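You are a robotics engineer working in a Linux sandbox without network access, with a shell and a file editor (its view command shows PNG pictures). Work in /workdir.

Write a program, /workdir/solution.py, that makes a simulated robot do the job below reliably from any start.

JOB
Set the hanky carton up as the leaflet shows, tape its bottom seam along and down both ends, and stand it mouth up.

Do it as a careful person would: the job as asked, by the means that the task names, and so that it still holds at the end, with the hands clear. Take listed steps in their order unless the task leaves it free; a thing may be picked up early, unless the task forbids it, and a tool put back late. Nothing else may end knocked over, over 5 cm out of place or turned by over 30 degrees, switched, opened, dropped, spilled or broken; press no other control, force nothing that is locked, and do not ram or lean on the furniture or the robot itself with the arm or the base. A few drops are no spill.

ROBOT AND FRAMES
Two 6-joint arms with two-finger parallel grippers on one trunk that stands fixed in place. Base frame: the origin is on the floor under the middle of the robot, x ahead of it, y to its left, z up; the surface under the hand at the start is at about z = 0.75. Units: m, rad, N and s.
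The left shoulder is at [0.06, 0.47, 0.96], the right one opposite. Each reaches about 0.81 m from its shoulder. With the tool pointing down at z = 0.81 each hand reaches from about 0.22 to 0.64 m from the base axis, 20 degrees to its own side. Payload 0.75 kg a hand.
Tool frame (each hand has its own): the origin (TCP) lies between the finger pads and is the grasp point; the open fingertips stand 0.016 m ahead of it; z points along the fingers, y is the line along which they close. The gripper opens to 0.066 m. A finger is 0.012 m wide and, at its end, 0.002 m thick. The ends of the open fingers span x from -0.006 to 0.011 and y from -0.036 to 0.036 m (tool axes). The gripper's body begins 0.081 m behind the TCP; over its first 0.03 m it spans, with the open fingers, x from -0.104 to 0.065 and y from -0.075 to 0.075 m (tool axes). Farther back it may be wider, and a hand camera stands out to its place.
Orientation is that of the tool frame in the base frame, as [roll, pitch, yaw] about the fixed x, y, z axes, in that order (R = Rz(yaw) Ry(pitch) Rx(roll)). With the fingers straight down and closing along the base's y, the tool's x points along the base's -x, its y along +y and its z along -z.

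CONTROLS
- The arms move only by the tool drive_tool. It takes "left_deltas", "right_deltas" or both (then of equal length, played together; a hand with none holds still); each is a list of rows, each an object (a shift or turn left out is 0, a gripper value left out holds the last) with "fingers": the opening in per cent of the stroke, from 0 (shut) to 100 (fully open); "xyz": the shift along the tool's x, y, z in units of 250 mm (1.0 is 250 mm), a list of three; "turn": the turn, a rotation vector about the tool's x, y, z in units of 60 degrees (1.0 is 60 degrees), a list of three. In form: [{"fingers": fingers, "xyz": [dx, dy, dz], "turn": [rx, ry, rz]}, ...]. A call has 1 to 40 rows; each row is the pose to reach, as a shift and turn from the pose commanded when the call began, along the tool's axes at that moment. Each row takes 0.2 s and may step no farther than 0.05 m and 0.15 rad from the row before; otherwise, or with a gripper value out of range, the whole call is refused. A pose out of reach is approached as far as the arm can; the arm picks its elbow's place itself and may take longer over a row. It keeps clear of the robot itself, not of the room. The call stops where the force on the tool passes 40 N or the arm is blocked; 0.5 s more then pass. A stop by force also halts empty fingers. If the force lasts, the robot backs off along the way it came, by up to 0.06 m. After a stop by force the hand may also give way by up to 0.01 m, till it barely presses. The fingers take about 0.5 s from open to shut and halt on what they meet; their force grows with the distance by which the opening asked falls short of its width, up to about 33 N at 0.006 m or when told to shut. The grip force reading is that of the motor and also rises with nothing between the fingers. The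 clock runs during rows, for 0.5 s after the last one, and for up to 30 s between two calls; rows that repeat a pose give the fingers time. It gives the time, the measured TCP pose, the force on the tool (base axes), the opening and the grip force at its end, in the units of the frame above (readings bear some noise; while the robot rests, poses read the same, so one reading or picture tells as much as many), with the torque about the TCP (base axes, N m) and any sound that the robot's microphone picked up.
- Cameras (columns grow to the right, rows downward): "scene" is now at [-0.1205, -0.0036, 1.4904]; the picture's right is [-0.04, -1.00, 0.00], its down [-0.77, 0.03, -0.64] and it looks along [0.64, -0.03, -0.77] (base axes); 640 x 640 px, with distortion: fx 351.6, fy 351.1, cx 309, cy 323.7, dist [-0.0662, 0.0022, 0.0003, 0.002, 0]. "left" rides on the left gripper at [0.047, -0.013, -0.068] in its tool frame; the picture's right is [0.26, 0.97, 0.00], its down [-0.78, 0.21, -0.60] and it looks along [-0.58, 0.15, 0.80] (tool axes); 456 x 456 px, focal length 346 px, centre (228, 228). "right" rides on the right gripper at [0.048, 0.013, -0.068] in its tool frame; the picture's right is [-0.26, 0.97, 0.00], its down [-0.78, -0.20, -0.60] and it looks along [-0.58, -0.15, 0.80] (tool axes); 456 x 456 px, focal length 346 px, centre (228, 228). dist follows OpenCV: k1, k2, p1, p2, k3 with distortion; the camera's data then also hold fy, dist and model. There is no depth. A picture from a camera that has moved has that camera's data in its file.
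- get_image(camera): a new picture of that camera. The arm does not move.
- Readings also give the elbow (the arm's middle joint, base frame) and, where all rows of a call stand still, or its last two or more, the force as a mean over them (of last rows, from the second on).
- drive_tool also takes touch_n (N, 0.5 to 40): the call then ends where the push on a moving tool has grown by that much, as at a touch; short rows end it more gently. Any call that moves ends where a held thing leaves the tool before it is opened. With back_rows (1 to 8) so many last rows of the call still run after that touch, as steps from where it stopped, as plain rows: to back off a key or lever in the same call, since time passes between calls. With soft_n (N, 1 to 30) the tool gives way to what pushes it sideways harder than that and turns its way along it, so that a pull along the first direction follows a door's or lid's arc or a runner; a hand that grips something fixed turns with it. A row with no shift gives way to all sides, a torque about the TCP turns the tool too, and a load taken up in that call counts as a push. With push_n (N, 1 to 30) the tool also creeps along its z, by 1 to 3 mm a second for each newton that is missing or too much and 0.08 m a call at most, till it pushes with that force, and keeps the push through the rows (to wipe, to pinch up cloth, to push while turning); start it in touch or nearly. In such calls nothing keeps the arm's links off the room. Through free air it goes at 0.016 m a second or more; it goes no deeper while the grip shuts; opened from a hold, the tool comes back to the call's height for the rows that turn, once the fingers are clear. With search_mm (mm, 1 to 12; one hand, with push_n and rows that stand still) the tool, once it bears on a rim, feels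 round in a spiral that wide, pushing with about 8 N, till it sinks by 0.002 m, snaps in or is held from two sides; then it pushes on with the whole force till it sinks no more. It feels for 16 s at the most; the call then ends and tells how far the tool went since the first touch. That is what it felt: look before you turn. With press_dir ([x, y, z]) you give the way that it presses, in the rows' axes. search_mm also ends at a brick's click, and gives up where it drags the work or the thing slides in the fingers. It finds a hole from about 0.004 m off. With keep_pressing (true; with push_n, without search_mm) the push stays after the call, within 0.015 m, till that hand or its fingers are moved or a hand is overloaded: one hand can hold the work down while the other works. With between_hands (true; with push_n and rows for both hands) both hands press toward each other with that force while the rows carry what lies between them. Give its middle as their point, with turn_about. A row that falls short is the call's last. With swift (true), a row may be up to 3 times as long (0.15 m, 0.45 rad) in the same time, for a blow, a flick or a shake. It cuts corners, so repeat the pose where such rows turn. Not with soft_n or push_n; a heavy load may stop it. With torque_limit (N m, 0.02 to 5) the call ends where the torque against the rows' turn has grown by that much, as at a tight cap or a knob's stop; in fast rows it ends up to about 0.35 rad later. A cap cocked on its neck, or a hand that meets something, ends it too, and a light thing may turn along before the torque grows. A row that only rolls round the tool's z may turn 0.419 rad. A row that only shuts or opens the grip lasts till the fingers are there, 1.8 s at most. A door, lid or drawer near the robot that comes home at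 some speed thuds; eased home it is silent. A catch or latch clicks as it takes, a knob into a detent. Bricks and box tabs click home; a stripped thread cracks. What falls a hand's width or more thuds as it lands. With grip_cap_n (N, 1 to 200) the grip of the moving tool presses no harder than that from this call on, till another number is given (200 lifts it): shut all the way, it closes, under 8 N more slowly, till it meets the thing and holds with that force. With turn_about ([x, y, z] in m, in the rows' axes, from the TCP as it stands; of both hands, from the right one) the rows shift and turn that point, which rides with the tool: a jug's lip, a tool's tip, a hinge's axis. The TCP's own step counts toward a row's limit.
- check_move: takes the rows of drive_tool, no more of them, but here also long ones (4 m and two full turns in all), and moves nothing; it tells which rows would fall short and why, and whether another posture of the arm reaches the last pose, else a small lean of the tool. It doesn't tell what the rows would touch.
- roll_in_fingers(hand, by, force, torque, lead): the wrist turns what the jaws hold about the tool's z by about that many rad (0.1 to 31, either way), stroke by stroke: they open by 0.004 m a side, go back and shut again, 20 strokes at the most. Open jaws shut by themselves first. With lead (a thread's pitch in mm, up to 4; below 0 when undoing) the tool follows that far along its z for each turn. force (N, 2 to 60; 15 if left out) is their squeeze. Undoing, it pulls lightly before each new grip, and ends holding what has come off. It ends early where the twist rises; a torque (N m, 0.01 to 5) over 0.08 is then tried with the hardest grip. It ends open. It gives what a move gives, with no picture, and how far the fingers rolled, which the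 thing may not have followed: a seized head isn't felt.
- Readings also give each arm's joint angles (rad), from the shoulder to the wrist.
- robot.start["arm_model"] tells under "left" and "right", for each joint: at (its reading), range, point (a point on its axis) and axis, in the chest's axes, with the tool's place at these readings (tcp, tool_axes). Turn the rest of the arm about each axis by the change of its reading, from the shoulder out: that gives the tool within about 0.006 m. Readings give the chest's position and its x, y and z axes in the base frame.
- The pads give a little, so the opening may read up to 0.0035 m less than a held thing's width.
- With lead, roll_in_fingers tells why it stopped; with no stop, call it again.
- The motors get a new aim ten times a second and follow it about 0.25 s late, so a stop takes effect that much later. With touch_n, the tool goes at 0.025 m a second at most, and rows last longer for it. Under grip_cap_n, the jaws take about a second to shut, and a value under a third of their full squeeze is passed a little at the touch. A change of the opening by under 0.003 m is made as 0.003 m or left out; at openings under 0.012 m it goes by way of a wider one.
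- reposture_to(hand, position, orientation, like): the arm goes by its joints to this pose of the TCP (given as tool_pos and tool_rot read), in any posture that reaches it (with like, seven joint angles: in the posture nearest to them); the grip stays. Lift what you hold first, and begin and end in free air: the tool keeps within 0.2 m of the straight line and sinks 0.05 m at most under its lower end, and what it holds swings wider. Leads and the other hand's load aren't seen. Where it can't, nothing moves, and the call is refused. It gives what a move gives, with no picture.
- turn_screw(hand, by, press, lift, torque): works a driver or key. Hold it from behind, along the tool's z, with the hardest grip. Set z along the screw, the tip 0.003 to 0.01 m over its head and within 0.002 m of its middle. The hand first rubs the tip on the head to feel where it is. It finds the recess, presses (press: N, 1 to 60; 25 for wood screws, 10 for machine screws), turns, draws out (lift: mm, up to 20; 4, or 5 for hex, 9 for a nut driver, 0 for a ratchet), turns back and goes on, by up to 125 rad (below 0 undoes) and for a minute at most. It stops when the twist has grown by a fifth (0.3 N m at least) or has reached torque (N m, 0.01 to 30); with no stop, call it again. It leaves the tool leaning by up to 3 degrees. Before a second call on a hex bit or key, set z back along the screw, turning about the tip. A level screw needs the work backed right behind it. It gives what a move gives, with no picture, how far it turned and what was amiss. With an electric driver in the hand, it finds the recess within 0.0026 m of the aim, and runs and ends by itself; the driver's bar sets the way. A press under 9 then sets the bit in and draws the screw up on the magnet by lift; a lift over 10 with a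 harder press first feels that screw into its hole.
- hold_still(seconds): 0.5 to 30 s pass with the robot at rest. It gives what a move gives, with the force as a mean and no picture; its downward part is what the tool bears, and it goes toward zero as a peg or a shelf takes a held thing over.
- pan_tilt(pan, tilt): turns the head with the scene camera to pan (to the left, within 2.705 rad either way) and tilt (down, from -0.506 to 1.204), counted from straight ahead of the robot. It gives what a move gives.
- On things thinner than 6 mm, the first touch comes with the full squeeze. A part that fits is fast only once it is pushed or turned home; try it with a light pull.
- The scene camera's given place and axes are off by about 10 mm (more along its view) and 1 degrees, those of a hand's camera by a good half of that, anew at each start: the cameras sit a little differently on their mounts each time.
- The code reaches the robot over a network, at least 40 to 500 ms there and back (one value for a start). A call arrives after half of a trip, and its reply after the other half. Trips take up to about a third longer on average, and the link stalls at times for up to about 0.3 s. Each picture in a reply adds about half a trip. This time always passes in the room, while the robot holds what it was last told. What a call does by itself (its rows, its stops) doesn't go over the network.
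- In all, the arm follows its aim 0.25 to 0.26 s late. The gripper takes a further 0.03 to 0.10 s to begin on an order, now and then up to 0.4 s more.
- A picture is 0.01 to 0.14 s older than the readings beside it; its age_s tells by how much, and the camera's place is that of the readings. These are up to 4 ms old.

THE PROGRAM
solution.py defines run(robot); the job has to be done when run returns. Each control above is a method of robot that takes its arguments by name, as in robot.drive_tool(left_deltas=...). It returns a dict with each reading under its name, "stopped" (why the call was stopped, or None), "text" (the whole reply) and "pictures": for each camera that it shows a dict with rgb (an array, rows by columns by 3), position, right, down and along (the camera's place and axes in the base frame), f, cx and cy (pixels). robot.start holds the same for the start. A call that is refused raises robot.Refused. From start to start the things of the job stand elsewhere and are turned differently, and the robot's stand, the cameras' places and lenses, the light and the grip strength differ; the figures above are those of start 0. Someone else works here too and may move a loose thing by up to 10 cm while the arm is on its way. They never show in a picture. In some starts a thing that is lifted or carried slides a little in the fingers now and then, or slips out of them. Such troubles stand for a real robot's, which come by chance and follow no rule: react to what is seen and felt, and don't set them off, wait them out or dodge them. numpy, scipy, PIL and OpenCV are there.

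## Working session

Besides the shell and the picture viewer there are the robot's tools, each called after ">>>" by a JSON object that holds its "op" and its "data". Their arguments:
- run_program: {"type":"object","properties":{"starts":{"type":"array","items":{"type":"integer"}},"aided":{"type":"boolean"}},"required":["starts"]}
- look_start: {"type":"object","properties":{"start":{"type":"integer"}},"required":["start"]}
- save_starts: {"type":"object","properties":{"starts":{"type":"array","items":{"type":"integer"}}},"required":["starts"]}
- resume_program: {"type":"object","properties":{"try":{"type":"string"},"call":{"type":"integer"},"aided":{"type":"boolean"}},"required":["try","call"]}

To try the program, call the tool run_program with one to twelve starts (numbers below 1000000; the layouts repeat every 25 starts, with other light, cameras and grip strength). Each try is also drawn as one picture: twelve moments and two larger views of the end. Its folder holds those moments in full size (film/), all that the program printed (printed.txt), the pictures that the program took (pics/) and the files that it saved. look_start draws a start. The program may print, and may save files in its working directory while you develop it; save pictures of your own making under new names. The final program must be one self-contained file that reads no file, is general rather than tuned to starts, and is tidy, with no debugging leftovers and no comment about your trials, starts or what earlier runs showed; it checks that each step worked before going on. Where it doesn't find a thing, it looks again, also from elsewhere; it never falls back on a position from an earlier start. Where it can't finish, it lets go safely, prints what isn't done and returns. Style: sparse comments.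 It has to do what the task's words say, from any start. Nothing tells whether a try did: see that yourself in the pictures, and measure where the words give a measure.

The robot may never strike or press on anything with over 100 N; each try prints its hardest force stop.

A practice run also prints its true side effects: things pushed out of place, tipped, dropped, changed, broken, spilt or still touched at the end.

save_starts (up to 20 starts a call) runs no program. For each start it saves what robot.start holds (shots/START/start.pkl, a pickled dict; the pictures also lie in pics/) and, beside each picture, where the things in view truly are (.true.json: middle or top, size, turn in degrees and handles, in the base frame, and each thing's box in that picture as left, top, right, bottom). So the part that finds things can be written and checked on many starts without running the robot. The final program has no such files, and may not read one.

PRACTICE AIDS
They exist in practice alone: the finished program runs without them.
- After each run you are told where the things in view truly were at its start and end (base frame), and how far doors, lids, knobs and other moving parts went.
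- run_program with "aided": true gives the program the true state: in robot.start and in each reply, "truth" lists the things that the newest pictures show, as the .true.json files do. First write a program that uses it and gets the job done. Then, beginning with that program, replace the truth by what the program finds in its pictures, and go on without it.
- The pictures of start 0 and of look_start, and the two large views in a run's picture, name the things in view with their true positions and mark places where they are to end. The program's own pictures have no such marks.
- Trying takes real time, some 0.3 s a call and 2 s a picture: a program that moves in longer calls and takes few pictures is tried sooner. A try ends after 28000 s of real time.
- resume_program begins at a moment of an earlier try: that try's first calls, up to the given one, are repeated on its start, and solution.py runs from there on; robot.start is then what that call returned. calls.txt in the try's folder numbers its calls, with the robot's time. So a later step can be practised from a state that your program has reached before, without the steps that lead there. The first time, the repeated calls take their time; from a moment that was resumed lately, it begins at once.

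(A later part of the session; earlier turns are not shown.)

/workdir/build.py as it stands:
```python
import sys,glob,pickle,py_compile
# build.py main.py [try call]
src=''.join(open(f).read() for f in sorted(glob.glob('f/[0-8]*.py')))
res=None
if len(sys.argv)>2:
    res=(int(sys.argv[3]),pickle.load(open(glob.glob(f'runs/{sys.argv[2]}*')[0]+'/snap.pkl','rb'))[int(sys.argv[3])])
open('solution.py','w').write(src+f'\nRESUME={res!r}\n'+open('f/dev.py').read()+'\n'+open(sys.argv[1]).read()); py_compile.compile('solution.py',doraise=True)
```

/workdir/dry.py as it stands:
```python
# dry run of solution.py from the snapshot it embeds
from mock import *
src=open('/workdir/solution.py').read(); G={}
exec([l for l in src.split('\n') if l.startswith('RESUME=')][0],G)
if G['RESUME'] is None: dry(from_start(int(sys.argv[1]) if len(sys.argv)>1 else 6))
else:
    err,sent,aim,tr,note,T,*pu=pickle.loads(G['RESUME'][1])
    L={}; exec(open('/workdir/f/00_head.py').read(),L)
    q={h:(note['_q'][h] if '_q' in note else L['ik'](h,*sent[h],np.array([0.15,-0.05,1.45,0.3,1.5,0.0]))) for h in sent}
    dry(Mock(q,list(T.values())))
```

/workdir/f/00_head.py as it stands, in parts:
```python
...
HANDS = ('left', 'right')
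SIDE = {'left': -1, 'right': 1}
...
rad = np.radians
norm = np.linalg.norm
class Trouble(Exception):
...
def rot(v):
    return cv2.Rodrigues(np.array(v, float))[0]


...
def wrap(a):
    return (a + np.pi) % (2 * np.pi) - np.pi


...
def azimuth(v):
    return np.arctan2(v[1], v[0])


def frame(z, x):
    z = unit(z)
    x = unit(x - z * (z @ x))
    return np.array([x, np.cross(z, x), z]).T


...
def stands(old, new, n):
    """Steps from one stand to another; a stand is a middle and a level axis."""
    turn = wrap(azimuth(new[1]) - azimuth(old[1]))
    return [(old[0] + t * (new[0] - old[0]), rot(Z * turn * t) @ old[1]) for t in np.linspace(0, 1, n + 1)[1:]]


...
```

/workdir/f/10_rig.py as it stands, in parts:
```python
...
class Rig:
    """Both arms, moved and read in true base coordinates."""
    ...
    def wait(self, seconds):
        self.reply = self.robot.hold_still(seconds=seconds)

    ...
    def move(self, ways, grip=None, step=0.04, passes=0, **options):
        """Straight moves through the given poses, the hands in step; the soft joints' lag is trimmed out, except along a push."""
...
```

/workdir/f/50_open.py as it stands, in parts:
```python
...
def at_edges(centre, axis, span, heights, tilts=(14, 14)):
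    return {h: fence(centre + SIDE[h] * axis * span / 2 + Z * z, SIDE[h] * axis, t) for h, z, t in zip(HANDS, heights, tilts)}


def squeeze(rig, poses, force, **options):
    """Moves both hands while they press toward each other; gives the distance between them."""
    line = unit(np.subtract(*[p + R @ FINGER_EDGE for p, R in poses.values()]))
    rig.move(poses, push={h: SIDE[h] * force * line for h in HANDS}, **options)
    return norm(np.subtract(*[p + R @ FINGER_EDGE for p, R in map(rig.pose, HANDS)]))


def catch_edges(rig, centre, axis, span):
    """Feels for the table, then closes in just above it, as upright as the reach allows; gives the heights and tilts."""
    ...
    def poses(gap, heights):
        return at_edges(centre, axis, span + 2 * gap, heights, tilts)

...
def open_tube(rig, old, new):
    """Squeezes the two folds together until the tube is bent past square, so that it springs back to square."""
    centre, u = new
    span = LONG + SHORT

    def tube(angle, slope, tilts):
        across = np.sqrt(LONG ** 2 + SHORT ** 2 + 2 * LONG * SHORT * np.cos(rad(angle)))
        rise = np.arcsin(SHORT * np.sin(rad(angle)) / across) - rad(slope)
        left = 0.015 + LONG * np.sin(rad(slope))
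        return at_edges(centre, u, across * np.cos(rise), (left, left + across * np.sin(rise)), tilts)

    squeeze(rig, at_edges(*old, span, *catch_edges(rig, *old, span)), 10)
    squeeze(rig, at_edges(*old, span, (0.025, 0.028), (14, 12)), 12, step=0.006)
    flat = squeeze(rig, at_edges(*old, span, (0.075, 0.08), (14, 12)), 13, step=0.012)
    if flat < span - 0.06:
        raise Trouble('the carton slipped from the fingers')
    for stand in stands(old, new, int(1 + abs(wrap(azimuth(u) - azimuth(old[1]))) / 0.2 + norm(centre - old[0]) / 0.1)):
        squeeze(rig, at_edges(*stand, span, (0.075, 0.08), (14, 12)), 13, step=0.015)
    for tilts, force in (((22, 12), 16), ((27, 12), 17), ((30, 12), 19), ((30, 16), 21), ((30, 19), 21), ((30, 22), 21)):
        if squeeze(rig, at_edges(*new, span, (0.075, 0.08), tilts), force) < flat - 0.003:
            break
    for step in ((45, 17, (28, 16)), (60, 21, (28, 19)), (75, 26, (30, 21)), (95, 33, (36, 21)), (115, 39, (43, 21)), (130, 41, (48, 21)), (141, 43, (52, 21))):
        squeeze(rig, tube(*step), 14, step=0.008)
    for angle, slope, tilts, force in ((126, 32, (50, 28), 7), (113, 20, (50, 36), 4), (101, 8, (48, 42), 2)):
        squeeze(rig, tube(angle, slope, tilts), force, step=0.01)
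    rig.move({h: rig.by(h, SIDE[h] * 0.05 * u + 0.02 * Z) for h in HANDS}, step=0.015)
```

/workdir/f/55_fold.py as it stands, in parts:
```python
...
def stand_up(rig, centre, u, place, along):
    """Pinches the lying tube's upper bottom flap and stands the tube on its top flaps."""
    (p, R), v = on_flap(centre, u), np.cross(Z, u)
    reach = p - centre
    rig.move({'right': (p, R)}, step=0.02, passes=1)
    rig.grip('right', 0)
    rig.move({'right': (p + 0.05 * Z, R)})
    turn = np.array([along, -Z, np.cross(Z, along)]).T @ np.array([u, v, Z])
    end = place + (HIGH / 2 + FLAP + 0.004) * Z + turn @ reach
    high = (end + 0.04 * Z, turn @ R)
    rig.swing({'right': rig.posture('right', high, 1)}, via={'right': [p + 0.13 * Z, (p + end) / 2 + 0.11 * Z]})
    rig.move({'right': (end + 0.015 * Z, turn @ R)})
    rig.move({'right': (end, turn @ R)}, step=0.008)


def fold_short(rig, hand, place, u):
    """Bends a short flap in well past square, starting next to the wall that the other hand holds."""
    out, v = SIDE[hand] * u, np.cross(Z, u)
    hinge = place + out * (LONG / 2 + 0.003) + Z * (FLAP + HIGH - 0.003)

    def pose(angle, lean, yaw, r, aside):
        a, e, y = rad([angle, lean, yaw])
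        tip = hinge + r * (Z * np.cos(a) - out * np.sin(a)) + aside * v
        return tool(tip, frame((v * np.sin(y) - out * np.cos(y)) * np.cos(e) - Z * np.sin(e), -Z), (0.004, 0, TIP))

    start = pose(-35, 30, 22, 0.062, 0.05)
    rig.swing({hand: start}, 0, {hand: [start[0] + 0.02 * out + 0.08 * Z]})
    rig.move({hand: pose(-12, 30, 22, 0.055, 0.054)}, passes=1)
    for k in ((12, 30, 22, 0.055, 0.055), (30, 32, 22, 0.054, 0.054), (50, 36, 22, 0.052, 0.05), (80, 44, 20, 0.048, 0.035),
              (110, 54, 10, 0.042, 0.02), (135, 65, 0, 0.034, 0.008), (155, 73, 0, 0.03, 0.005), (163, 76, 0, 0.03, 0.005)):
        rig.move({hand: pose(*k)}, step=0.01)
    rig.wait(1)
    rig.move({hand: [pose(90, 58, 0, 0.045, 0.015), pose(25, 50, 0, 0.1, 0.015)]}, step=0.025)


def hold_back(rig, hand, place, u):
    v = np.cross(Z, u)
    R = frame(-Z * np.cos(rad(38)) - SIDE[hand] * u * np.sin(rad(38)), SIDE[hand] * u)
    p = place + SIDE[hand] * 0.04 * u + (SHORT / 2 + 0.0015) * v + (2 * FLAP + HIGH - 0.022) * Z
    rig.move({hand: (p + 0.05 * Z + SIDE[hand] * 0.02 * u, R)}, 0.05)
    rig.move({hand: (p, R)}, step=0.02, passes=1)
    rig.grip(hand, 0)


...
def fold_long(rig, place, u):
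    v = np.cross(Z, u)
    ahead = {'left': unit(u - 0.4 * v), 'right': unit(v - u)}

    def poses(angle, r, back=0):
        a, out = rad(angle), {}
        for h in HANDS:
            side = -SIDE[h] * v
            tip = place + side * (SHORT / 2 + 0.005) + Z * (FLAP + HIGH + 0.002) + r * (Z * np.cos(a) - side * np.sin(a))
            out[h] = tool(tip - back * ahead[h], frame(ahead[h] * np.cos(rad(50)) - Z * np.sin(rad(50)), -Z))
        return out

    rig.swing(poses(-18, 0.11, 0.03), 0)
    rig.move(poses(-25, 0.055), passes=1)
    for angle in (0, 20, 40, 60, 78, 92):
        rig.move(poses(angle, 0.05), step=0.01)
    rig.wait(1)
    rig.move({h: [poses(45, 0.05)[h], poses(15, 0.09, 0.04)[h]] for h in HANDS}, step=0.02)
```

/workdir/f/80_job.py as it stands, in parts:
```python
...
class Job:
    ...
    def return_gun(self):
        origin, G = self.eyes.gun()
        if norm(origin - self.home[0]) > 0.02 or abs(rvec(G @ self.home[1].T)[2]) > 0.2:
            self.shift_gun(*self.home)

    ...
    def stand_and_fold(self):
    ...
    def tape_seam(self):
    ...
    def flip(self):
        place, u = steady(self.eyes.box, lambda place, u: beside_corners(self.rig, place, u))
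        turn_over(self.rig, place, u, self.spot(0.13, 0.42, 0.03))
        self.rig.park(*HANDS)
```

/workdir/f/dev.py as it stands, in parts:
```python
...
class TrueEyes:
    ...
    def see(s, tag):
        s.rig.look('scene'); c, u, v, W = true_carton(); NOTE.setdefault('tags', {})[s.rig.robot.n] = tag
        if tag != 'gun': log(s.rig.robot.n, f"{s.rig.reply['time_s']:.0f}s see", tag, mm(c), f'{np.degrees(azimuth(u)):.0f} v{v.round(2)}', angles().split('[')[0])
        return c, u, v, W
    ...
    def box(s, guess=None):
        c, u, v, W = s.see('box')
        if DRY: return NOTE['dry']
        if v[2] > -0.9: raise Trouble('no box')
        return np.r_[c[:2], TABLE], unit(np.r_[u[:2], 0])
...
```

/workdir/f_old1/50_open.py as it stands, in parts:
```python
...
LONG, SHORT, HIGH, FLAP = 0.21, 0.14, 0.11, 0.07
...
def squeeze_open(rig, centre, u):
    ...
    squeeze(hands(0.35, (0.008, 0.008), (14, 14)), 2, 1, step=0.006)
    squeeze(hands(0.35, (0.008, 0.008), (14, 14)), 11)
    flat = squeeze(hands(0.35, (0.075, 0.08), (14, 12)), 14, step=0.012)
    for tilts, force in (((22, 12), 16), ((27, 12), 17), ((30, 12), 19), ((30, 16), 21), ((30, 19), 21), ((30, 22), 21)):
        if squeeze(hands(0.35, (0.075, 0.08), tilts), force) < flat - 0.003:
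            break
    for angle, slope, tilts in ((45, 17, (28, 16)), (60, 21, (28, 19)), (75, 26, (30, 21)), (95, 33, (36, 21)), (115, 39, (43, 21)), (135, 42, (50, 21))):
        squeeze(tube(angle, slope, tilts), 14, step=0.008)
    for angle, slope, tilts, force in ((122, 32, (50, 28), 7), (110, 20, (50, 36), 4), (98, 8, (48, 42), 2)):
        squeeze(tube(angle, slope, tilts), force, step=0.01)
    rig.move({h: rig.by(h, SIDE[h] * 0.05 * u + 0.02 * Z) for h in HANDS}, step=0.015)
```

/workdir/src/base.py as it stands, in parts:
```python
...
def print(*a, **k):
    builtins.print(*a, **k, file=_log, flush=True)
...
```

```bash
cd /workdir; cat runs/048_start10/log.txt | cut -c1-200
```

```text
28 see gun [449 -450 779] -8.0 0
edge 0.21000000000000008
29 see gun [449 -450 779] -8.0 0
30 39s see flat [387 -137 759] -81 v[ 0.99  0.16 -0.  ] W=2  
31 39s see flat [387 -137 759] -81 v[ 0.99  0.16 -0.  ] W=2  
32 55s sw l[354 62 832] e[0 -1 2] F[-2 3 0] w66 r[418 -334 831] e[-1 3 1] F[0 -0 2] w66 W=2  [376 -70 751] -81/0
33 55s see flat [387 -137 759] -81 v[ 0.99  0.16 -0.  ] W=2  
-- open_tube
35 57s m l[354 62 783] e[0 -0 1] F[-4 3 1] r[419 -337 781] e[-0 1 -1] F[0 -1 1] W=2  [376 -70 751] -81/0
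36 58s m l[354 62 766] e[-0 -1 1] F[-2 5 13] r[416 -337 764] e[-3 0 -1] F[-3 -2 12] W=2  [376 -70 751] -81/0
37 60s m l[353 66 780] e[-1 0 -0] F[2 -4 -2] r[416 -340 776] e[-4 1 -1] F[0 1 -2] W=2  [376 -70 751] -81/0
38 61s m l[356 60 774] e[1 2 2] F[-3 3 2] r[419 -333 770] e[1 0 0] F[-3 -2 1] W=2  [376 -70 751] -81/0
39 62s m l[358 51 769] e[2 -0 0] F[-2 3 0] r[420 -324 767] e[3 2 1] F[-0 -0 1] W=2  [376 -70 751] -81/0
40 63s m l[357 45 768] e[-0 -1 0] F[-2 4 2] r[418 -320 766] e[2 0 1] F[-4 -1 0] W=2  [376 -70 751] -81/0
41 64s m l[357 39 768] e[-1 -1 1] F[-3 5 1] r[417 -315 765] e[2 -1 1] F[-3 -3 1] W=2  [374 -67 752] -81/0
42 65s m l[359 38 769] e[1 -2 2] F[-5 11 0] r[417 -316 765] e[2 -1 1] F[-0 -6 1] W=2  [375 -68 753] -81/0
43 65s m l[361 35 769] e[3 -5 4] F[-3 13 -1] r[418 -318 765] e[3 -3 2] F[1 -12 0] W=2  [377 -70 753] -81/0
44 67s m l[362 33 792] e[4 -9 6] F[2 8 -2] r[419 -319 791] e[3 -2 2] F[7 -11 -1] W=19  [378 -74 764] -81/7
45 68s m l[353 19 851] e[-4 -23 16] F[0 2 -3] r[409 -295 844] e[-7 22 3] F[1 -3 -4] W=61  [369 -81 794] -80/24
46 70s m l[376 67 850] e[-2 -26 14] F[3 -1 -1] r[414 -247 847] e[-3 22 6] F[-3 -6 1] W=62  [386 -34 794] -83/24
47 71s m l[396 119 847] e[-3 -24 12] F[4 -1 -2] r[415 -198 848] e[-3 23 8] F[-3 -6 2] W=62  [399 17 792] -87/23
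48 73s m l[416 167 844] e[-4 -25 9] F[4 0 -1] r[418 -148 850] e[-2 23 10] F[-3 -7 1] W=63  [412 65 791] -90/22
49 74s m l[421 171 840] e[1 -22 6] F[2 8 2] r[420 -149 848] e[0 22 7] F[-7 -13 7] W=60  [415 67 790] -90/21
50 74s m l[421 173 838] e[1 -22 4] F[0 11 3] r[421 -151 845] e[1 21 5] F[-7 -17 11] W=59  [415 68 789] -90/21
51 75s m l[420 174 835] e[0 -21 2] F[-1 14 5] r[423 -151 845] e[3 21 5] F[-6 -19 10] W=58  [416 68 788] -90/20
52 76s m l[420 174 836] e[0 -21 3] F[-3 16 6] r[423 -144 853] e[3 29 13] F[2 -12 11] W=63  [416 68 788] -90/20
53 77s m l[423 176 831] e[3 -6 -4] F[-8 18 5] r[426 -149 847] e[6 11 6] F[-8 -20 13] W=58  [418 70 785] -89/19
54 78s m l[422 160 857] e[2 -12 9] F[0 10 1] r[422 -133 870] e[2 18 7] F[2 -5 2] W=80  [416 58 798] -90/27
55 79s m l[413 137 873] e[-7 -23 8] F[-0 5 -0] r[410 -112 884] e[-10 27 4] F[1 -2 -0] W=102  [408 40 807] -90/32
56 81s m l[410 115 893] e[-10 -27 7] F[0 1 -3] r[408 -90 898] e[-12 29 -0] F[-3 -5 -1] W=122  [407 22 818] -88/38
57 82s m l[415 98 908] e[-5 -22 5] F[-1 7 1] r[415 -75 914] e[-5 22 3] F[-4 -9 -1] W=135  [411 8 830] -89/42
58 83s m l[428 96 909] e[8 -6 2] F[-2 14 0] r[430 -76 915] e[10 3 1] F[-3 -18 -1] W=135  [426 7 832] -88/42
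59 84s m l[432 98 910] e[12 9 -2] F[0 21 1] r[434 -75 914] e[14 -10 1] F[-5 -25 -1] W=135  [430 9 831] -88/43
60 86s m l[413 97 889] e[-7 -9 8] F[-0 4 1] r[412 -77 909] e[-8 6 -4] F[6 0 -1] W=135  [407 1 819] -90/37
61 87s m l[419 108 848] e[-1 -9 7] F[0 1 2] r[415 -89 908] e[-5 6 -4] F[4 3 -2] W=123  [416 1 799] -89/24
62 89s m l[422 116 805] e[2 -6 6] F[1 2 1] r[420 -97 909] e[-0 4 -1] F[4 3 -1] W=108  [418 2 775] -89/13
63 90s m l[419 170 821] e[-1 -2 2] F[2 -1 -3] r[421 -151 932] e[1 1 1] F[4 2 0] W=88  [413 9 751] -87/0
64 94s sw l[431 356 1131] e[-3 3 3] F[-0 1 -2] w66 r[433 -355 1128] e[-1 -1 -0] F[0 0 -2] w66 W=88  [413 9 751] -87/0
65 94s see tube [413 8 824] -87 v[ 1.    0.05 -0.  ] W=88  
66 99s sw r[268 -65 898] e[2 1 3] F[-1 -2 3] w50 W=88  [413 9 751] -87/0
67 99s see tube [413 8 824] -87 v[ 1.    0.05 -0.  ] W=88  
-- stand_up
69 102s m r[312 -25 895] e[1 2 0] F[-1 -2 2] W=88  [413 9 751] -87/0
70 103s g r[312 -25 895] e[1 2 0] F[0 -1 2] w2 W=88  [412 9 753] -87/1
71 104s m r[313 -27 944] e[2 -0 -1] F[1 3 -5] W=87  [409 7 801] -87/2
72 107s sw r[471 -34 1020] e[1 -1 -2] F[-5 -4 -2] w2 W=87  [333 0 916] -91/88
73 108s m r[472 -33 998] e[2 -0 1] F[0 0 1] W=87  [335 1 893] -91/87
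74 109s m r[472 -33 982] e[1 -1 -0] F[1 1 0] W=87  [335 1 877] -91/87
75 109s see box [407 -2 880] -93 v[ 0.05 -0.01 -1.  ] W=87  
-- fold_short
76 112s sw l[458 151 992] e[-1 1 3] F[-0 0 1] w0 W=87  [334 2 876] -92/88
78 114s m l[463 126 993] e[1 0 0] F[-3 2 0] W=87  [334 2 877] -92/88
79 115s m l[466 107 993] e[4 4 1] F[-3 4 0] W=87 lB=6 [334 2 877] -92/88
80 116s m l[469 96 989] e[9 9 3] F[-2 6 1] W=85 lB=10 [335 2 877] -91/89
81 117s m l[470 87 975] e[13 14 2] F[-1 7 2] W=82 lB=20 [336 3 878] -90/90
82 118s m l[461 78 964] e[19 13 15] F[2 8 8] W=81 fB=-5 lB=43 fT=4 [335 3 878] -89/90
83 119s m l[450 79 958] e[21 8 30] F[5 6 20] W=79 bB=-3 fB=-10 lB=51 bT=-7 fT=9 [331 3 877] -86/90
84 120s m l[435 87 950] e[16 3 31] F[6 3 26] W=79 bB=-4 fB=-14 lB=60 bT=-18 fT=18 [319 4 878] -86/91
85 121s m l[430 93 945] e[14 -0 28] F[9 -1 31] W=85 bB=-3 fB=-8 lB=74 bT=-19 fT=19 [311 5 879] -88/90
86 122s m l[424 96 942] e[8 -1 27] F[10 -1 37] W=87 bB=-2 lB=84 bT=-19 fT=19 [306 4 879] -88/90
87 124s wait W=87 bB=-2 lB=85 bT=-19 fT=19 [306 4 879] -88/90
88 126s m l[422 72 1029] e[-3 2 -3] F[0 -1 -1] W=91 lB=46 bT=-6 fT=7 [326 -10 878] -90/90
89 126s g r[467 -31 976] e[-3 1 -6] F[-1 -2 0] w30 W=90 lB=46 bT=-6 fT=7 [326 -9 875] -90/90
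90 128s m r[463 -152 1047] e[1 -1 0] F[5 1 0] W=90 lB=46 bT=-6 fT=7 [326 -9 875] -90/90
91 128s see box [398 -8 875] -91 v[-0. -0. -1.] W=90 lB=46 bT=-6 fT=7 
-- hold_back
92 129s m l[470 53 1028] e[-0 2 0] F[-5 3 -1] W=90 lB=46 bT=-6 fT=7 [326 -9 875] -90/90
94 131s m l[470 30 979] e[-0 0 1] F[1 -0 2] W=90 lB=46 bT=-6 fT=7 [326 -9 875] -90/90
95 132s g l[469 29 978] e[-1 -1 -0] F[0 -0 4] w2 W=90 lB=46 bT=-6 fT=7 [326 -7 875] -91/90
-- fold_short
96 134s sw r[441 -163 991] e[1 0 1] F[0 -1 1] w0 W=90 lB=46 bT=-6 fT=7 [326 -7 875] -91/90
97 135s m r[443 -139 992] e[-1 0 -0] F[-3 -1 -1] W=90 lB=46 bT=-6 fT=7 [326 -7 875] -91/90
98 136s m r[451 -123 993] e[5 -6 1] F[-3 -5 1] W=89 lB=46 rB=11 bT=-6 fT=7 [327 -7 875] -91/90
99 137s m r[450 -105 986] e[4 -4 1] F[-3 -6 1] W=85 lB=46 rB=27 bT=-6 fT=7 [328 5 875] -91/90
100 138s m r[450 -92 979] e[8 -5 6] F[-2 -6 5] W=85 lB=46 rB=42 bT=-6 fT=7 [328 4 875] -91/90
101 139s m r[432 -79 953] e[4 -1 4] F[-0 -3 2] W=87 lB=46 rB=77 bT=-9 fT=10 [325 3 875] -92/90
102 140s m r[410 -77 929] e[-5 6 1] F[-3 -2 2] W=89 lB=46 rB=109 bT=-9 fT=9 [323 -3 875] -92/90
103 141s m r[407 -96 925] e[3 -0 5] F[-4 -3 6] W=89 lB=46 rB=134 bT=-9 fT=9 [324 -4 875] -92/90
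104 142s m r[407 -104 922] e[7 0 6] F[1 -1 6] W=92 lB=46 rB=152 bT=-9 fT=8 [324 -11 875] -92/90
105 143s m r[406 -107 922] e[5 1 7] F[2 0 8] W=93 lB=45 rB=155 bT=-10 fT=9 [322 -16 875] -91/90
106 145s wait W=93 lB=45 rB=156 bT=-11 fT=9 [322 -16 875] -91/90
107 147s m r[410 -82 1030] e[-1 0 -2] F[-0 1 -2] W=93 lB=45 rB=97 bT=-10 fT=8 [323 -16 875] -91/90
-- carry
108 149s m l[424 -4 980] e[-1 -0 2] F[0 -1 2] W=87 lB=45 rB=87 bT=-6 fT=7 [364 -136 876] -39/90
109 150s g l[424 -4 979] e[-1 0 1] F[0 0 0] w30 W=87 lB=45 rB=87 bT=-6 fT=7 [365 -136 875] -39/90
110 152s m l[329 72 1053] e[-2 0 4] F[1 -4 1] W=87 lB=45 rB=87 bT=-6 fT=7 [362 -132 875] -38/90
111 152s see box [408 -76 875] -39 v[-0. -0. -1.] W=87 lB=45 rB=87 bT=-6 fT=7 
-- fold_long
112 154s sw l[455 45 1050] e[-1 2 1] F[-4 3 -2] w0 r[342 -201 1052] e[-1 0 3] F[3 2 -1] w0 W=87 lB=45 rB=87 bT=-6 fT=7 [362 -132 875] -38/90
114 156s m l[465 9 995] e[1 0 1] F[-3 3 -1] r[347 -163 993] e[0 0 -1] F[-1 -1 1] W=87 lB=45 rB=87 bT=-6 fT=7 [362 -132 875] -38/90
115 157s m l[450 -7 994] e[1 2 -0] F[-3 3 -1] r[362 -146 994] e[-0 -1 -1] F[-4 -3 -1] W=87 lB=45 rB=87 bT=-6 fT=7 [364 -130 875] -38/90
116 158s m l[461 -4 994] e[22 18 3] F[-1 10 1] r[372 -133 992] e[0 -2 1] F[-9 -8 2] W=88 bB=6 lB=45 rB=87 bT=-4 fT=4 [374 -118 875] -41/90
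117 159s m l[474 3 995] e[45 38 12] F[1 21 10] r[383 -125 992] e[1 -5 9] F[-15 -17 14] W=87 bB=6 lB=45 rB=87 bT=3 fT=-4 [384 -109 875] -42/90
  !! 118 drive_tool stopped in row 2 (left hand): the arm was blocked; the commanded pose is now the measured one
ENDED Trouble('stopped in row 2 (left hand): the arm was blocked; the commanded pose is now the measured one')
```

```bash
cd /workdir && sed -n '/open_tube/,$p' runs/048_start6/log.txt | cut -c1-200 | awk 'NR>8 && NR<14 || NR>26'; grep -h "" runs/023*/log.txt | sed -n 8,24p | cut -c1-150
```

```text
42 68s m l[483 188 770] e[1 2 1] F[-2 6 2] r[437 -169 768] e[2 -1 0] F[-0 -5 2] W=2  [466 77 751] -97/0
43 69s m l[485 189 770] e[3 2 2] F[1 12 4] r[438 -169 768] e[3 1 1] F[0 -12 4] W=2  [466 77 751] -97/0
44 70s m l[486 192 784] e[4 2 -1] F[7 9 -3] r[440 -168 795] e[6 3 6] F[2 -9 -2] W=10  [466 77 751] -97/0
45 72s m l[475 168 843] e[-7 -22 7] F[0 4 -2] r[434 -149 854] e[-1 22 13] F[1 -4 -2] W=62  [466 77 751] -97/0
46 73s m l[450 171 845] e[-1 -21 9] F[6 2 -1] r[430 -151 849] e[2 21 9] F[4 -2 2] W=60  [466 77 751] -97/0
60 88s m l[432 99 907] e[12 10 -5] F[1 23 1] r[434 -77 916] e[14 -11 3] F[-5 -26 0] W=135  [466 77 751] -97/0
61 90s m l[413 98 888] e[-7 -8 7] F[-1 4 2] r[412 -79 909] e[-8 5 -4] F[5 -0 -1] W=135  [466 77 751] -97/0
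62 92s m l[420 109 847] e[0 -9 6] F[1 -0 1] r[413 -89 908] e[-7 7 -4] F[5 3 -1] W=124  [466 77 751] -97/0
63 93s m l[422 117 805] e[2 -6 6] F[1 0 1] r[419 -97 910] e[-1 5 -0] F[3 2 -0] W=109  [466 77 751] -97/0
64 95s m l[421 171 821] e[1 -2 2] F[4 -1 -2] r[421 -152 931] e[1 -0 0] F[3 2 -2] W=88  [466 77 751] -97/0
65 99s sw l[432 356 1131] e[-2 2 2] F[-0 -1 -2] w66 r[432 -357 1130] e[-2 -3 2] F[1 -0 -3] w66 W=88  [466 77 751] -97/0
66 99s see tube [421 0 824] -88 v[ 1.    0.03 -0.  ] W=88  
67 104s sw r[275 -69 898] e[2 2 3] F[-0 -1 1] w50 W=88  [421 1 752] -88/0
68 104s see tube [421 0 824] -88 v[ 1.    0.03 -0.  ] W=88  
-- stand_up
70 107s m r[320 -30 896] e[1 2 1] F[-1 0 2] W=88  [421 1 752] -88/0
71 108s g r[320 -31 895] e[1 2 0] F[0 0 2] w2 W=88  [421 1 752] -89/0
72 109s m r[319 -33 945] e[-0 0 -0] F[1 4 -4] W=88 bB=2 [412 0 798] -88/3
73 113s sw r[472 -34 1021] e[1 -1 -1] F[-5 -3 -2] w2 W=88  [330 0 913] -92/88
74 114s m r[472 -33 997] e[2 -0 0] F[1 0 -0] W=88  [330 1 888] -91/88
75 114s m r[472 -34 982] e[2 -1 -0] F[0 0 2] W=88  [329 2 877] -92/89
76 114s see box [401 -2 877] -93 v[ 0.01 -0.01 -1.  ] W=88  
-- fold_short
77 118s sw l[454 148 990] e[-1 -1 1] F[-0 -1 2] w0 W=88  [329 2 877] -92/90
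79 120s m l[458 125 992] e[0 -0 -0] F[-4 3 1] W=88  [329 2 876] -92/90
80 121s m l[462 108 992] e[5 6 -0] F[-4 4 0] W=88 lB=7 [329 2 876] -92/90
81 122s m l[462 93 988] e[6 7 2] F[-3 4 1] W=88 lB=21 [330 -2 876] -92/90
82 123s m l[461 78 979] e[10 5 6] F[-1 5 4] W=88 lB=41 [330 -2 876] -92/90
83 124s m l[442 68 954] e[5 3 4] F[-0 3 4] W=87 lB=83 bT=-3 fT=4 [327 -1 876] -90/90
84 126s m l[417 65 930] e[-7 -6 2] F[-3 1 2] W=87 lB=117 [327 4 876] -92/90
85 127s m l[413 81 924] e[-1 -4 5] F[-3 1 5] W=86 lB=134 [326 12 875] -93/90
86 128s m l[415 89 924] e[3 -5 8] F[0 -2 6] W=86 lB=138 [325 24 875] -96/90
87 129s m l[417 93 924] e[6 -3 9] F[0 -4 9] W=86 lB=139 fT=3 [324 33 875] -99/90
88 131s wait W=86 lB=139 fT=3 [324 33 875] -99/90
89 133s m l[420 72 1031] e[0 2 -1] F[1 0 -2] W=87 lB=92 bT=3 [325 8 881] -93/92
90 134s g r[470 -33 978] e[-0 -1 -4] F[-2 -2 -0] w30 W=87 lB=91 [321 8 875] -93/90
91 136s m r[462 -155 1050] e[-1 -2 2] F[5 2 1] W=87 lB=91 [321 8 875] -93/90
92 136s see box [393 3 875] -94 v[-0. -0. -1.] W=87 lB=91 
-- hold_back
93 137s m l[469 58 1028] e[0 1 -0] F[-4 3 -2] W=87 lB=91 [321 8 875] -93/90
94 138s m l[467 38 978] e[-0 0 0] F[1 -0 2] W=87 lB=91 [321 8 875] -93/90
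95 139s g l[466 37 975] e[-1 0 -3] F[-2 1 -0] w2 W=87 lB=88 [318 10 876] -94/90
-- fold_short
96 141s sw r[426 -155 991] e[-0 -0 2] F[-0 0 0] w0 W=87 lB=80 [317 10 876] -94/90
97 142s m r[431 -131 993] e[-1 -0 0] F[-2 -2 -0] W=87 lB=80 [317 10 876] -94/90
98 143s m r[440 -115 993] e[5 -6 1] F[-3 -4 1] W=87 lB=80 rB=13 [319 12 876] -94/90
99 144s m r[440 -96 987] e[4 -4 1] F[-3 -6 2] W=87 lB=80 rB=32 [319 12 877] -94/90
100 146s m r[440 -83 977] e[7 -5 4] F[-2 -4 2] W=87 lB=80 rB=50 [319 14 876] -95/90
101 147s m r[424 -70 953] e[4 -2 3] F[-2 -3 4] W=93 lB=80 rB=83 [316 1 875] -95/90
102 148s m r[401 -69 929] e[-5 4 1] F[-2 -2 2] W=92 lB=80 rB=111 [315 1 875] -95/90
103 150s m r[400 -87 924] e[6 -3 5] F[-3 -4 5] W=93 lB=80 rB=133 [317 -2 875] -94/90
104 151s m r[400 -95 921] e[9 -2 5] F[2 -2 4] W=93 lB=80 rB=150 [317 -4 875] -94/90
105 152s m r[402 -100 921] e[11 -3 6] F[3 -2 5] W=93 lB=80 rB=152 bT=-2 [316 -12 875] -91/90
106 153s wait W=93 lB=80 rB=152 bT=-2 [316 -12 875] -91/90
107 155s m r[400 -70 1033] e[-2 1 0] F[-0 -0 -1] W=89 lB=80 rB=87 bT=2 [318 7 877] -94/90
-- carry
108 158s m l[424 -5 979] e[-0 -1 1] F[1 0 2] W=87 lB=80 rB=87 [362 -139 877] -39/89
109 160s g l[424 -4 978] e[0 0 -0] F[0 0 2] w30 W=87 lB=80 rB=87 [366 -138 875] -38/90
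110 161s m l[332 72 1049] e[0 -0 1] F[3 -4 0] W=87 lB=80 rB=87 [366 -138 875] -38/90
111 161s see box [412 -83 875] -40 v[-0. -0. -1.] W=87 lB=80 rB=87 
-- fold_long
112 164s sw l[463 40 1048] e[1 3 -0] F[-3 3 -2] w0 r[344 -208 1053] e[-2 -1 4] F[3 2 0] w0 W=87 lB=80 rB=87 [366 -138 875] -38/90
114 166s m l[471 2 995] e[1 0 1] F[-4 4 -2] r[350 -169 993] e[0 -0 -1] F[-2 -1 1] W=87 lB=80 rB=87 [366 -138 875] -38/90
115 167s m l[458 -14 994] e[4 2 -1] F[-4 5 -1] r[365 -151 995] e[1 -1 1] F[-2 -3 0] W=87 bB=2 lB=80 rB=87 [367 -138 875] -39/90
116 168s m l[457 -19 993] e[13 10 2] F[-2 8 1] r[376 -140 993] e[0 -2 1] F[-5 -5 2] W=89 bB=12 fB=11 lB=80 rB=87 [372 -133 875] -41/90
117 169s m l[460 -21 990] e[26 19 7] F[1 12 7] r[386 -129 986] e[0 -3 4] F[-8 -9 6] W=90 bB=20 fB=20 lB=81 rB=87 bT=4 fT=-3 [377 -127 875] -43/90
118 170s m l[471 -17 984] e[44 33 15] F[6 18 15] r[394 -120 984] e[2 -2 14] F[-13 -17 17] W=90 bB=22 fB=22 lB=82 rB=87 bT=13 fT=-12 [385 -119 874] -43/90
  !! 119 drive_tool stopped in row 2 (left hand): the arm was blocked; the commanded pose is now the measured one
ENDED Trouble('stopped in row 2 (left hand): the arm was blocked; the commanded pose is now the measured one')
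61 100s m l[478 47 990] e[3 0 8] F[0 1 7] W=81  [339 5 878] -79/90
62 101s g l[475 46 982] e[0 -0 0] F[0 0 1] w30 W=81  [339 7 875] -79/90
63 102s m l[473 46 1030] e[-1 -0 -12] F[-4 3 -2] W=81  [339 7 875] -79/90
65 106s sw l[383 159 988] e[1 -0 4] F[-0 -0 1] w55 r[440 -138 989] e[0 0 6] F[0 -1 1] w55 W=81  [339 7 875] -79/90
67 108s m l[386 138 980] e[-0 1 1] F[-3 3 -0] r[434 -115 981] e[-1 1 1] F[-3 -2 -0] W=81  [339 8 875] -78/90
69 109s m l[390 123 979] e[1 2 -1] F[-3 3 -1] r[436 -105 980] e[4 -5 -0] F[-2 -2 1] W=74 lB=6 rB=6 [330 -6 875] -64/90
70 110s m l[392 109 978] e[1 -1 1] F[-4 2 0] r[431 -89 978] e[1 0 1] F[-3 -2 0] W=56 lB=4 rB=3 [318 -16 875] -39/90
71 111s m l[394 96 974] e[0 -2 4] F[-4 4 4] r[431 -80 970] e[4 -4 1] F[-2 -4 2] W=49 lB=3 rB=4 [313 -15 875] -34/90
72 113s m l[395 86 967] e[-0 -3 9] F[-5 5 10] r[434 -75 960] e[8 -7 2] F[-1 -5 2] W=43 bB=-3 fB=-3 lB=6 rB=6 bT=-3 [314 -10 875] -31/90
73 114s m l[397 78 962] e[1 -6 18] F[-6 6 19] r[420 -60 942] e[-5 2 -3] F[-3 -4 0] W=32 bB=-4 fB=-6 lB=8 rB=2 bT=-6 fT=-2 [318 4 875] -25/90
74 115s m l[397 75 958] e[1 -8 27] F[-11 9 30] r[422 -59 937] e[-3 4 6] F[-4 -6 5] W=30 bB=-5 fB=-8 lB=11 bT=-8 fT=-2 [318 5 875] -25/90
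  !! 75 drive_tool stopped in row 2 (left hand): the force on the tool passed its limit at 40 N (the readings are from after the stop); the commanded 
75 116s m l[398 77 956] e[0 0 0] F[-1 1 1] r[425 -58 937] e[0 0 0] F[0 -0 2] W=31 bB=-5 fB=-8 lB=10 fT=-4 [321 4 875] -24/90
76 118s m l[397 78 951] e[3 -16 39] F[-0 -0 27] r[425 -70 919] e[-2 3 6] F[0 -0 1] W=32 bB=-5 fB=-8 lB=10 bT=-2 [321 1 875] -24/90
78 119s m l[398 84 951] e[2 2 10] F[-2 2 22] r[425 -65 930] e[1 -4 -11] F[-2 -1 -1] W=37 bB=-5 fB=-7 lB=11 [320 -1 876] -27/91
79 120s m l[390 111 958] e[-2 6 -39] F[3 -2 -0] r[428 -84 988] e[-1 -1 -10] F[1 -1 -2] W=57 bB=-3 lB=3 [334 -17 875] -25/87
80 122s wait W=57 bB=-3 lB=3 [334 -17 875] -25/87
```

```bash
cd /workdir && python3 - <<'E'
s=open('f/55_fold.py').read()
s=s.replace('''    high = (end + 0.04 * Z, turn @ R)
''','''    R = rot(along * rad(-4)) @ turn @ R
    end = end + 0.004 * np.cross(Z, along)
    high = (end + 0.04 * Z, R)
''').replace("(end + 0.015 * Z, turn @ R)","(end + 0.015 * Z, R)").replace("(end, turn @ R)}","(end, R)}")
a=s.index("    for k in ((12, 30"); b=s.index("    rig.wait(1)\n    rig.move({hand: [pose(90")
s=s[:a]+'''    for *k, force in ((12, 30, 22, 0.055, 0.048, -3), (30, 32, 22, 0.054, 0.048, -4), (50, 36, 22, 0.052, 0.045, -3), (80, 44, 20, 0.048, 0.035, -1),
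                      (110, 54, 10, 0.042, 0.02, 0), (135, 65, 0, 0.034, 0.01, 2), (152, 73, 0, 0.03, 0.01, 4), (158, 77, 0, 0.03, 0.01, 6)):
        rig.move({hand: pose(*k), other: rig.aim[other]}, step=0.01, push={hand: max(force, 0) * out, other: -force * out})
'''+s[b:]
s=s.replace('''    rig.wait(1)
    rig.move({hand: [pose(90, 58, 0, 0.045, 0.015), pose(25, 50, 0, 0.1, 0.015)]}, step=0.025)''','''    rig.move({hand: pose(110, 62, 0, 0.04, 0.01), other: rig.aim[other]}, step=0.015)
    rig.move({hand: [pose(90, 58, 0, 0.045, 0.015), pose(25, 50, 0, 0.1, 0.015)]}, step=0.025)''')
s=s.replace("    out, v = SIDE[hand] * u, np.cross(Z, u)\n","    out, v, other = SIDE[hand] * u, np.cross(Z, u), HANDS[hand == 'left']\n")
s=s.replace('''    R = frame(-Z * np.cos(rad(38)) - SIDE[hand] * u * np.sin(rad(38)), SIDE[hand] * u)
    p = place + SIDE[hand] * 0.04 * u + (SHORT / 2 + 0.0015) * v''','''    R = rot(u * rad(-4)) @ frame(-Z * np.cos(rad(38)) - SIDE[hand] * u * np.sin(rad(38)), SIDE[hand] * u)
    p = place + SIDE[hand] * 0.04 * u + (SHORT / 2 + 0.005) * v''')
a=s.index("    for angle in (0, 20, 40")
s=s[:a]+'''    for angle in (0, 20, 40, 60, 78, 92):
        a = rad(angle)
        rig.move(poses(angle, 0.05), step=0.01, push={h: 4 * (SIDE[h] * v * np.cos(a) - Z * np.sin(a)) for h in HANDS})
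        jammed = sum(norm(rig.pose(h)[0] - rig.aim[h][0]) for h in HANDS) > 0.045
        if jammed:
            break
    rig.move({h: [poses(angle / 2 - 20 * jammed, 0.05)[h], poses(15 - 30 * jammed, 0.09, 0.04)[h]] for h in HANDS}, step=0.02)
    if jammed:
        raise Trouble('the long flaps jam on the short ones')
'''
open('f/55_fold.py','w').write(s)
s=open('f/50_open.py').read()
a=s.index("    squeeze(rig, at_edges(*old, span, *catch_edges"); b=s.index("    for angle, slope, tilts, force in ((126")
s=s[:a]+'''    squeeze(rig, at_edges(*old, span, *catch_edges(rig, *old, span)), 8)
    squeeze(rig, at_edges(*old, span, (0.025, 0.028), (10, 10)), 9, step=0.006)
    for stand in [old] + stands(old, new, int(1 + abs(wrap(azimuth(u) - azimuth(old[1]))) / 0.2 + norm(centre - old[0]) / 0.1)):
        across = squeeze(rig, at_edges(*stand, span, (0.07, 0.08), (14, 12)), 10, step=0.015)
    for tilts, force in (((18, 12), 13), ((22, 12), 16), ((27, 12), 17), ((30, 12), 19), ((30, 16), 21), ((30, 19), 21), ((30, 22), 21)):
        if across > span - 0.008:
            across = squeeze(rig, at_edges(*new, span, (0.075, 0.08), tilts), force)
    for step in ((45, 17, (28, 16)), (60, 21, (28, 19)), (75, 26, (30, 21)), (95, 33, (36, 21)), (115, 39, (43, 21)), (134, 42, (50, 21))):
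        squeeze(rig, tube(*step), 13, step=0.008)
'''+s[b:]
s=s.replace("((126, 32, (50, 28), 7), (113, 20, (50, 36), 4), (101, 8, (48, 42), 2))","((122, 32, (50, 28), 7), (110, 20, (50, 36), 4), (98, 8, (48, 42), 2))")
open('f/50_open.py','w').write(s)
E
python3 -c "
from lib import *
print(rot(-Y*rad(-4))@Z)"
cat > m/b.py <<'E'
def main(robot):
    g=Rig(robot); j=Job(g); j.home=NOTE['home']
    j.stand_and_fold(); j.tape_seam(); j.eyes.box(); j.flip(); j.return_gun(); j.eyes.see('end')
E
python3 build.py m/b.py 048_start10 64 && python3 dry.py | tail; tail -1 /tmp/dry/log.txt
```

```text
[0.07  0.    0.998]
call 1 right p=[ 0.27  -0.048  0.897] q=[ 1.39  0.57  2.27  0.73 -1.37 -1.74] margin=140 ['10:jump1.5', '11:jump1.7'] 
call 6 right p=[ 0.474 -0.025  1.016] q=[ 0.65  0.65  0.9   0.59  1.23 -0.95] margin=37 ['6:jump1.2', '7:jump1.3'] 
ENDED Trouble('the long flaps jam on the short ones')
```

>>> {"op": "resume_program", "data": {"try": "048_start10", "call": 64, "aided": true}}

```text
start 10: the program ran to its end; ended at 163 s after 56 calls; force stops 0; side effects: hanky carton back bottom is still touched; picture: runs/049_start10/film.png
truly, at the start (base frame, m): hanky carton middle [0.376, -0.07, 0.751], turned -81.0 degrees; hanky carton left wall middle [0.37, -0.036, 0.757], turned to 2.0 degrees (shut 90.0, open 0.0); hanky carton left bottom flap middle [0.284, -0.049, 0.757], turned to 0.0 degrees (shut 90.0, open 0.0); hanky carton left top flap middle [0.456, -0.022, 0.757], turned to 0.0 degrees (shut 90.0, open 0.0); hanky carton front bottom flap middle [0.287, -0.085, 0.751], turned to 0.0 degrees (shut 90.0, open 0.0); hanky carton front top flap middle [0.465, -0.056, 0.751], turned to 0.0 degrees (shut 90.0, open 0.0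); hanky carton back bottom flap middle [0.309, -0.223, 0.76], turned to 0.0 degrees (shut 90.0, open 0.0); hanky carton back wall middle [0.398, -0.208, 0.76], turned to 178.0 degrees (shut 90.0, open 0.0); hanky carton back top flap middle [0.487, -0.194, 0.76], turned to 0.0 degrees (shut 90.0, open 0.0); marker pen middle [0.555, 0.275, 0.759], turned 7.0 degrees; carton leaflet middle [0.714, -0.073, 0.883], turned -81.0 degrees; new tape roll middle [0.555, 0.365, 0.774], turned -90.0 degrees; blue tape gun middle [0.413, -0.455, 0.779], turned -8.0 degrees
truly, at the end (base frame, m): hanky carton middle [0.381, -0.051, 0.886], turned -41.0 degrees; hanky carton back bottom flap middle [0.451, 0.028, 1.015], turned to 4.3 degrees (shut 90.0, open 0.0); hanky carton back wall middle [0.472, 0.05, 0.93], turned to 91.6 degrees (shut 90.0, open 0.0); hanky carton left bottom flap middle [0.36, 0.034, 0.961], turned to 80.1 degrees (shut 90.0, open 0.0); hanky carton right bottom flap middle [0.468, -0.059, 0.964], turned to 81.7 degrees (shut 90.0, open 0.0); hanky carton front bottom flap middle [0.364, -0.067, 0.973], turned to 8.0 degrees (shut 90.0, open 0.0); hanky carton left wall middle [0.347, 0.07, 0.906], turned to 88.4 degrees (shut 90.0, open 0.0); hanky carton right wall middle [0.507, -0.071, 0.911], turned to 88.4 degrees (shut 90.0, open 0.0); hanky carton back top flap middle [0.491, 0.067, 0.844], turned to 4.5 degrees (shut 90.0, open 0.0); hanky carton left top flap middle [0.366, 0.089, 0.823], turned to 0.0 degrees (shut 90.0, open 0.0); hanky carton right top flap middle [0.526, -0.052, 0.828], turned to 0.2 degrees (shut 90.0, open 0.0); hanky carton front top flap middle [0.4, -0.032, 0.8], turned to -1.3 degrees (shut 90.0, open 0.0);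 carton leaflet middle [0.714, -0.073, 0.883], turned -81.0 degrees; blue tape gun middle [0.413, -0.455, 0.779], turned -8.0 degrees; marker pen middle [0.555, 0.275, 0.759], turned 7.0 degrees; new tape roll middle [0.555, 0.365, 0.774], turned -90.0 degrees
truly, parts that move: hanky carton left wall turns from 90 (shut) to 0 (open) degrees: 2 at the start, 2 to 135.1 on the way, 88.4 at the end; hanky carton left bottom flap turns from 90 (shut) to 0 (open) degrees: 0 at the start, 0 to 142.7 on the way, 80.1 at the end; hanky carton left top flap turns from 90 (shut) to 0 (open) degrees: 0 at the start, 0 to 0 on the way, 0 at the end; hanky carton front bottom flap turns from 90 (shut) to 0 (open) degrees: 0 at the start, -3.9 to 22.1 on the way, 8 at the end; hanky carton front top flap turns from 90 (shut) to 0 (open) degrees: 0 at the start, -15.4 to 2.4 on the way, -1.3 at the end; hanky carton back bottom flap turns from 90 (shut) to 0 (open) degrees: 0 at the start, -5.4 to 21.4 on the way, 4.3 at the end; hanky carton back wall turns from 90 (shut) to 0 (open) degrees: 178 at the start, 45 to 178 on the way, 91.6 at the end; hanky carton back top flap turns from 90 (shut) to 0 (open) degrees: 0 at the start, -2.1 to 18.1 on the way, 4.5 at the end
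```

```bash
cd /workdir; ./L | sed -n '/stand_up/,$p' | cut -c1-190
```

```text
-- stand_up
70 102s m r[312 -25 895] e[0 2 0] F[-1 -2 2] W=88  [413 9 751] -87/0
71 103s g r[312 -25 895] e[0 2 -0] F[-1 -1 2] w2 W=88  [412 9 753] -87/1
72 104s m r[313 -27 945] e[2 -0 -0] F[1 3 -4] W=87  [409 7 801] -87/2
73 108s sw r[475 -33 1021] e[1 -0 -1] F[-6 -5 -3] w2 W=87  [330 2 926] -91/92
74 109s m r[475 -31 997] e[0 1 0] F[1 1 0] W=87  [330 3 903] -91/92
75 110s m r[475 -32 981] e[1 0 -1] F[2 1 1] W=87  [331 3 886] -91/91
76 110s see box [402 -2 885] -92 v[-0.03 -0.01 -1.  ] W=87  
-- fold_short
77 113s sw l[452 153 991] e[-0 1 2] F[-0 1 2] w0 W=87  [331 3 885] -91/91
79 115s m l[455 126 994] e[-0 -0 2] F[-2 1 0] W=87  [331 3 885] -91/92
80 116s m l[452 110 992] e[3 6 -1] F[-2 4 0] r[474 -31 975] e[-0 2 -7] F[4 1 -0] W=87 bB=-2 lB=7 [330 5 880] -92/91
81 117s m l[454 95 988] e[6 6 2] F[-2 6 1] r[473 -32 980] e[-1 1 -2] F[-1 -3 -4] W=92 bB=-3 lB=20 [329 -9 883] -91/91
82 118s m l[451 79 978] e[6 5 5] F[-1 4 3] r[475 -32 981] e[0 1 -1] F[6 3 -3] W=93 bB=-5 lB=41 [334 -14 877] -91/88
83 119s m l[441 69 958] e[5 3 8] F[-0 3 6] r[470 -28 978] e[-5 4 -4] F[4 5 -4] W=87 bB=-4 lB=73 [325 0 879] -89/90
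84 120s m l[414 64 931] e[-9 -8 3] F[-2 0 3] r[474 -30 981] e[-0 2 -1] F[-1 1 -6] W=87 bB=-4 fB=-4 lB=113 [332 3 881] -92/90
85 121s m l[412 79 927] e[-2 -6 8] F[-2 -3 8] r[475 -31 982] e[1 2 0] F[4 8 -5] W=86 bB=-4 lB=130 [334 8 881] -93/89
86 122s m l[417 87 924] e[2 -6 7] F[-1 -5 10] r[473 -31 982] e[-1 2 -0] F[0 8 -8] W=85 bB=-3 fB=-4 lB=142 [335 17 880] -96/89
87 123s m l[419 90 924] e[5 -4 9] F[0 -7 14] r[472 -30 982] e[-3 3 -0] F[-3 8 -11] W=85 bB=-4 fB=-3 lB=143 [334 24 880] -98/89
88 124s m l[413 74 921] e[-1 2 -8] F[5 -2 1] r[482 -37 987] e[8 -5 5] F[-1 -1 -3] W=86 bB=-5 lB=142 [344 1 879] -92/86
89 126s m l[417 71 1033] e[-2 1 1] F[0 -1 -1] W=87 bB=-4 lB=93 [344 -5 881] -91/87
90 127s g r[482 -36 989] e[7 -4 7] F[1 0 -1] w30 W=87 lB=86 [349 -9 875] -91/90
91 129s m r[480 -157 1058] e[2 -1 -0] F[5 2 0] W=87 lB=86 [349 -9 875] -91/90
92 129s see box [420 -13 875] -92 v[-0. -0. -1.] W=87 lB=86 
-- hold_back
93 130s m l[498 47 1028] e[1 3 -0] F[-5 3 -2] W=87 lB=86 [349 -9 875] -91/90
94 131s m l[497 24 980] e[0 -0 2] F[2 -1 2] W=87 lB=86 [349 -9 875] -91/90
95 132s g l[499 24 978] e[2 0 0] F[5 -2 8] w2 W=87 lB=86 [351 -9 879] -91/91
-- fold_short
96 134s sw r[459 -168 991] e[-0 1 2] F[1 -0 1] w0 W=87 lB=86 [351 -9 879] -91/91
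97 135s m r[463 -144 993] e[-1 1 0] F[-3 -2 -0] W=87 lB=86 [351 -9 879] -91/91
98 136s m r[464 -128 993] e[5 -6 0] F[-3 -4 0] l[497 24 979] e[1 -0 1] F[-4 6 1] W=87 bB=-3 lB=86 rB=13 [350 -9 877] -91/91
99 137s m r[465 -111 987] e[5 -5 1] F[-3 -5 1] l[497 24 979] e[1 -0 1] F[6 2 7] W=87 bB=-3 lB=86 rB=30 [350 -9 877] -91/91
100 138s m r[463 -95 976] e[5 -3 3] F[-2 -5 3] l[495 23 979] e[-1 -1 1] F[-5 6 1] W=87 bB=-3 lB=81 rB=50 [348 -8 876] -92/90
101 139s m r[453 -84 953] e[3 -1 4] F[-1 -3 3] l[494 22 979] e[-2 -2 1] F[1 2 4] W=88 bB=-3 lB=80 rB=79 bT=-2 fT=2 [347 -8 875] -93/90
102 140s m r[432 -83 930] e[-4 5 2] F[-4 -2 4] l[496 21 979] e[-1 -3 1] F[3 -2 6] W=92 bB=-3 lB=80 rB=106 [348 -21 875] -93/90
103 141s m r[432 -103 925] e[5 -3 6] F[-4 -4 6] l[497 23 978] e[1 -1 0] F[7 -7 10] W=92 bB=-4 lB=80 rB=129 [350 -21 875] -91/90
104 142s m r[431 -113 922] e[5 -5 5] F[-2 -2 9] l[496 25 978] e[-0 0 0] F[-2 -4 3] W=93 bB=-4 lB=80 rB=151 [350 -24 875] -91/90
105 143s m r[432 -114 923] e[6 -4 7] F[-2 0 12] l[496 25 978] e[0 0 -0] F[6 -10 8] W=93 bB=-4 lB=80 rB=155 [350 -25 875] -90/90
106 144s m r[431 -94 927] e[4 -7 -2] F[6 0 3] l[497 28 979] e[1 3 1] F[-2 2 3] W=93 bB=-3 lB=80 rB=120 [351 -20 875] -91/90
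107 146s m r[431 -85 1030] e[-1 1 -2] F[1 1 -3] W=89 bB=-3 lB=80 rB=82 [352 -9 876] -91/90
-- carry
109 149s m l[425 -3 979] e[-1 -1 1] F[0 -2 4] W=87 bB=-3 lB=80 rB=82 [366 -140 876] -39/90
110 151s g l[425 -3 979] e[-1 -1 1] F[1 -2 0] w30 W=87 lB=80 rB=82 [365 -141 875] -39/90
111 153s m l[331 74 1054] e[-1 1 4] F[3 -4 1] W=87 lB=80 rB=82 [365 -141 875] -39/90
112 153s see box [411 -86 875] -40 v[-0. -0. -1.] W=87 lB=80 rB=82 
-- fold_long
113 155s sw l[460 35 1050] e[-1 1 2] F[-4 3 -1] w0 r[345 -211 1052] e[-0 -1 3] F[4 2 -0] w0 W=87 lB=80 rB=82 [365 -141 875] -39/90
115 157s m l[468 -2 995] e[-0 -1 1] F[-4 4 -1] r[348 -173 990] e[-1 -1 -4] F[-3 -2 -0] W=87 lB=80 rB=82 [365 -141 875] -39/90
116 158s m l[448 -23 995] e[-6 -4 1] F[-2 6 -1] r[366 -153 997] e[3 1 3] F[-4 -4 1] W=88 bB=7 fB=5 lB=80 rB=82 [365 -140 876] -40/90
117 159s m l[449 -28 991] e[6 4 -0] F[-1 8 2] r[378 -140 991] e[3 0 -0] F[-6 -6 1] W=90 bB=16 fB=17 lB=81 rB=82 [371 -135 875] -42/90
118 160s m l[457 -24 985] e[24 19 2] F[2 11 8] r[386 -131 986] e[2 -2 3] F[-10 -11 11] W=90 bB=19 fB=21 lB=81 rB=82 bT=8 fT=-6 [377 -129 875] -43/90
119 161s m l[467 -17 979] e[41 35 9] F[6 12 12] r[388 -123 967] e[-3 -3 -3] F[-12 -14 11] W=90 bB=21 fB=22 lB=82 rB=82 bT=18 fT=-15 [385 -119 873] -43/90
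120 163s m l[446 34 1032] e[-3 -1 1] F[4 -4 -0] r[353 -210 1034] e[0 1 3] F[4 2 1] W=88 bB=4 fB=8 lB=80 rB=82 bT=4 [381 -51 886] -41/72
ENDED Trouble('the long flaps jam on the short ones')
```

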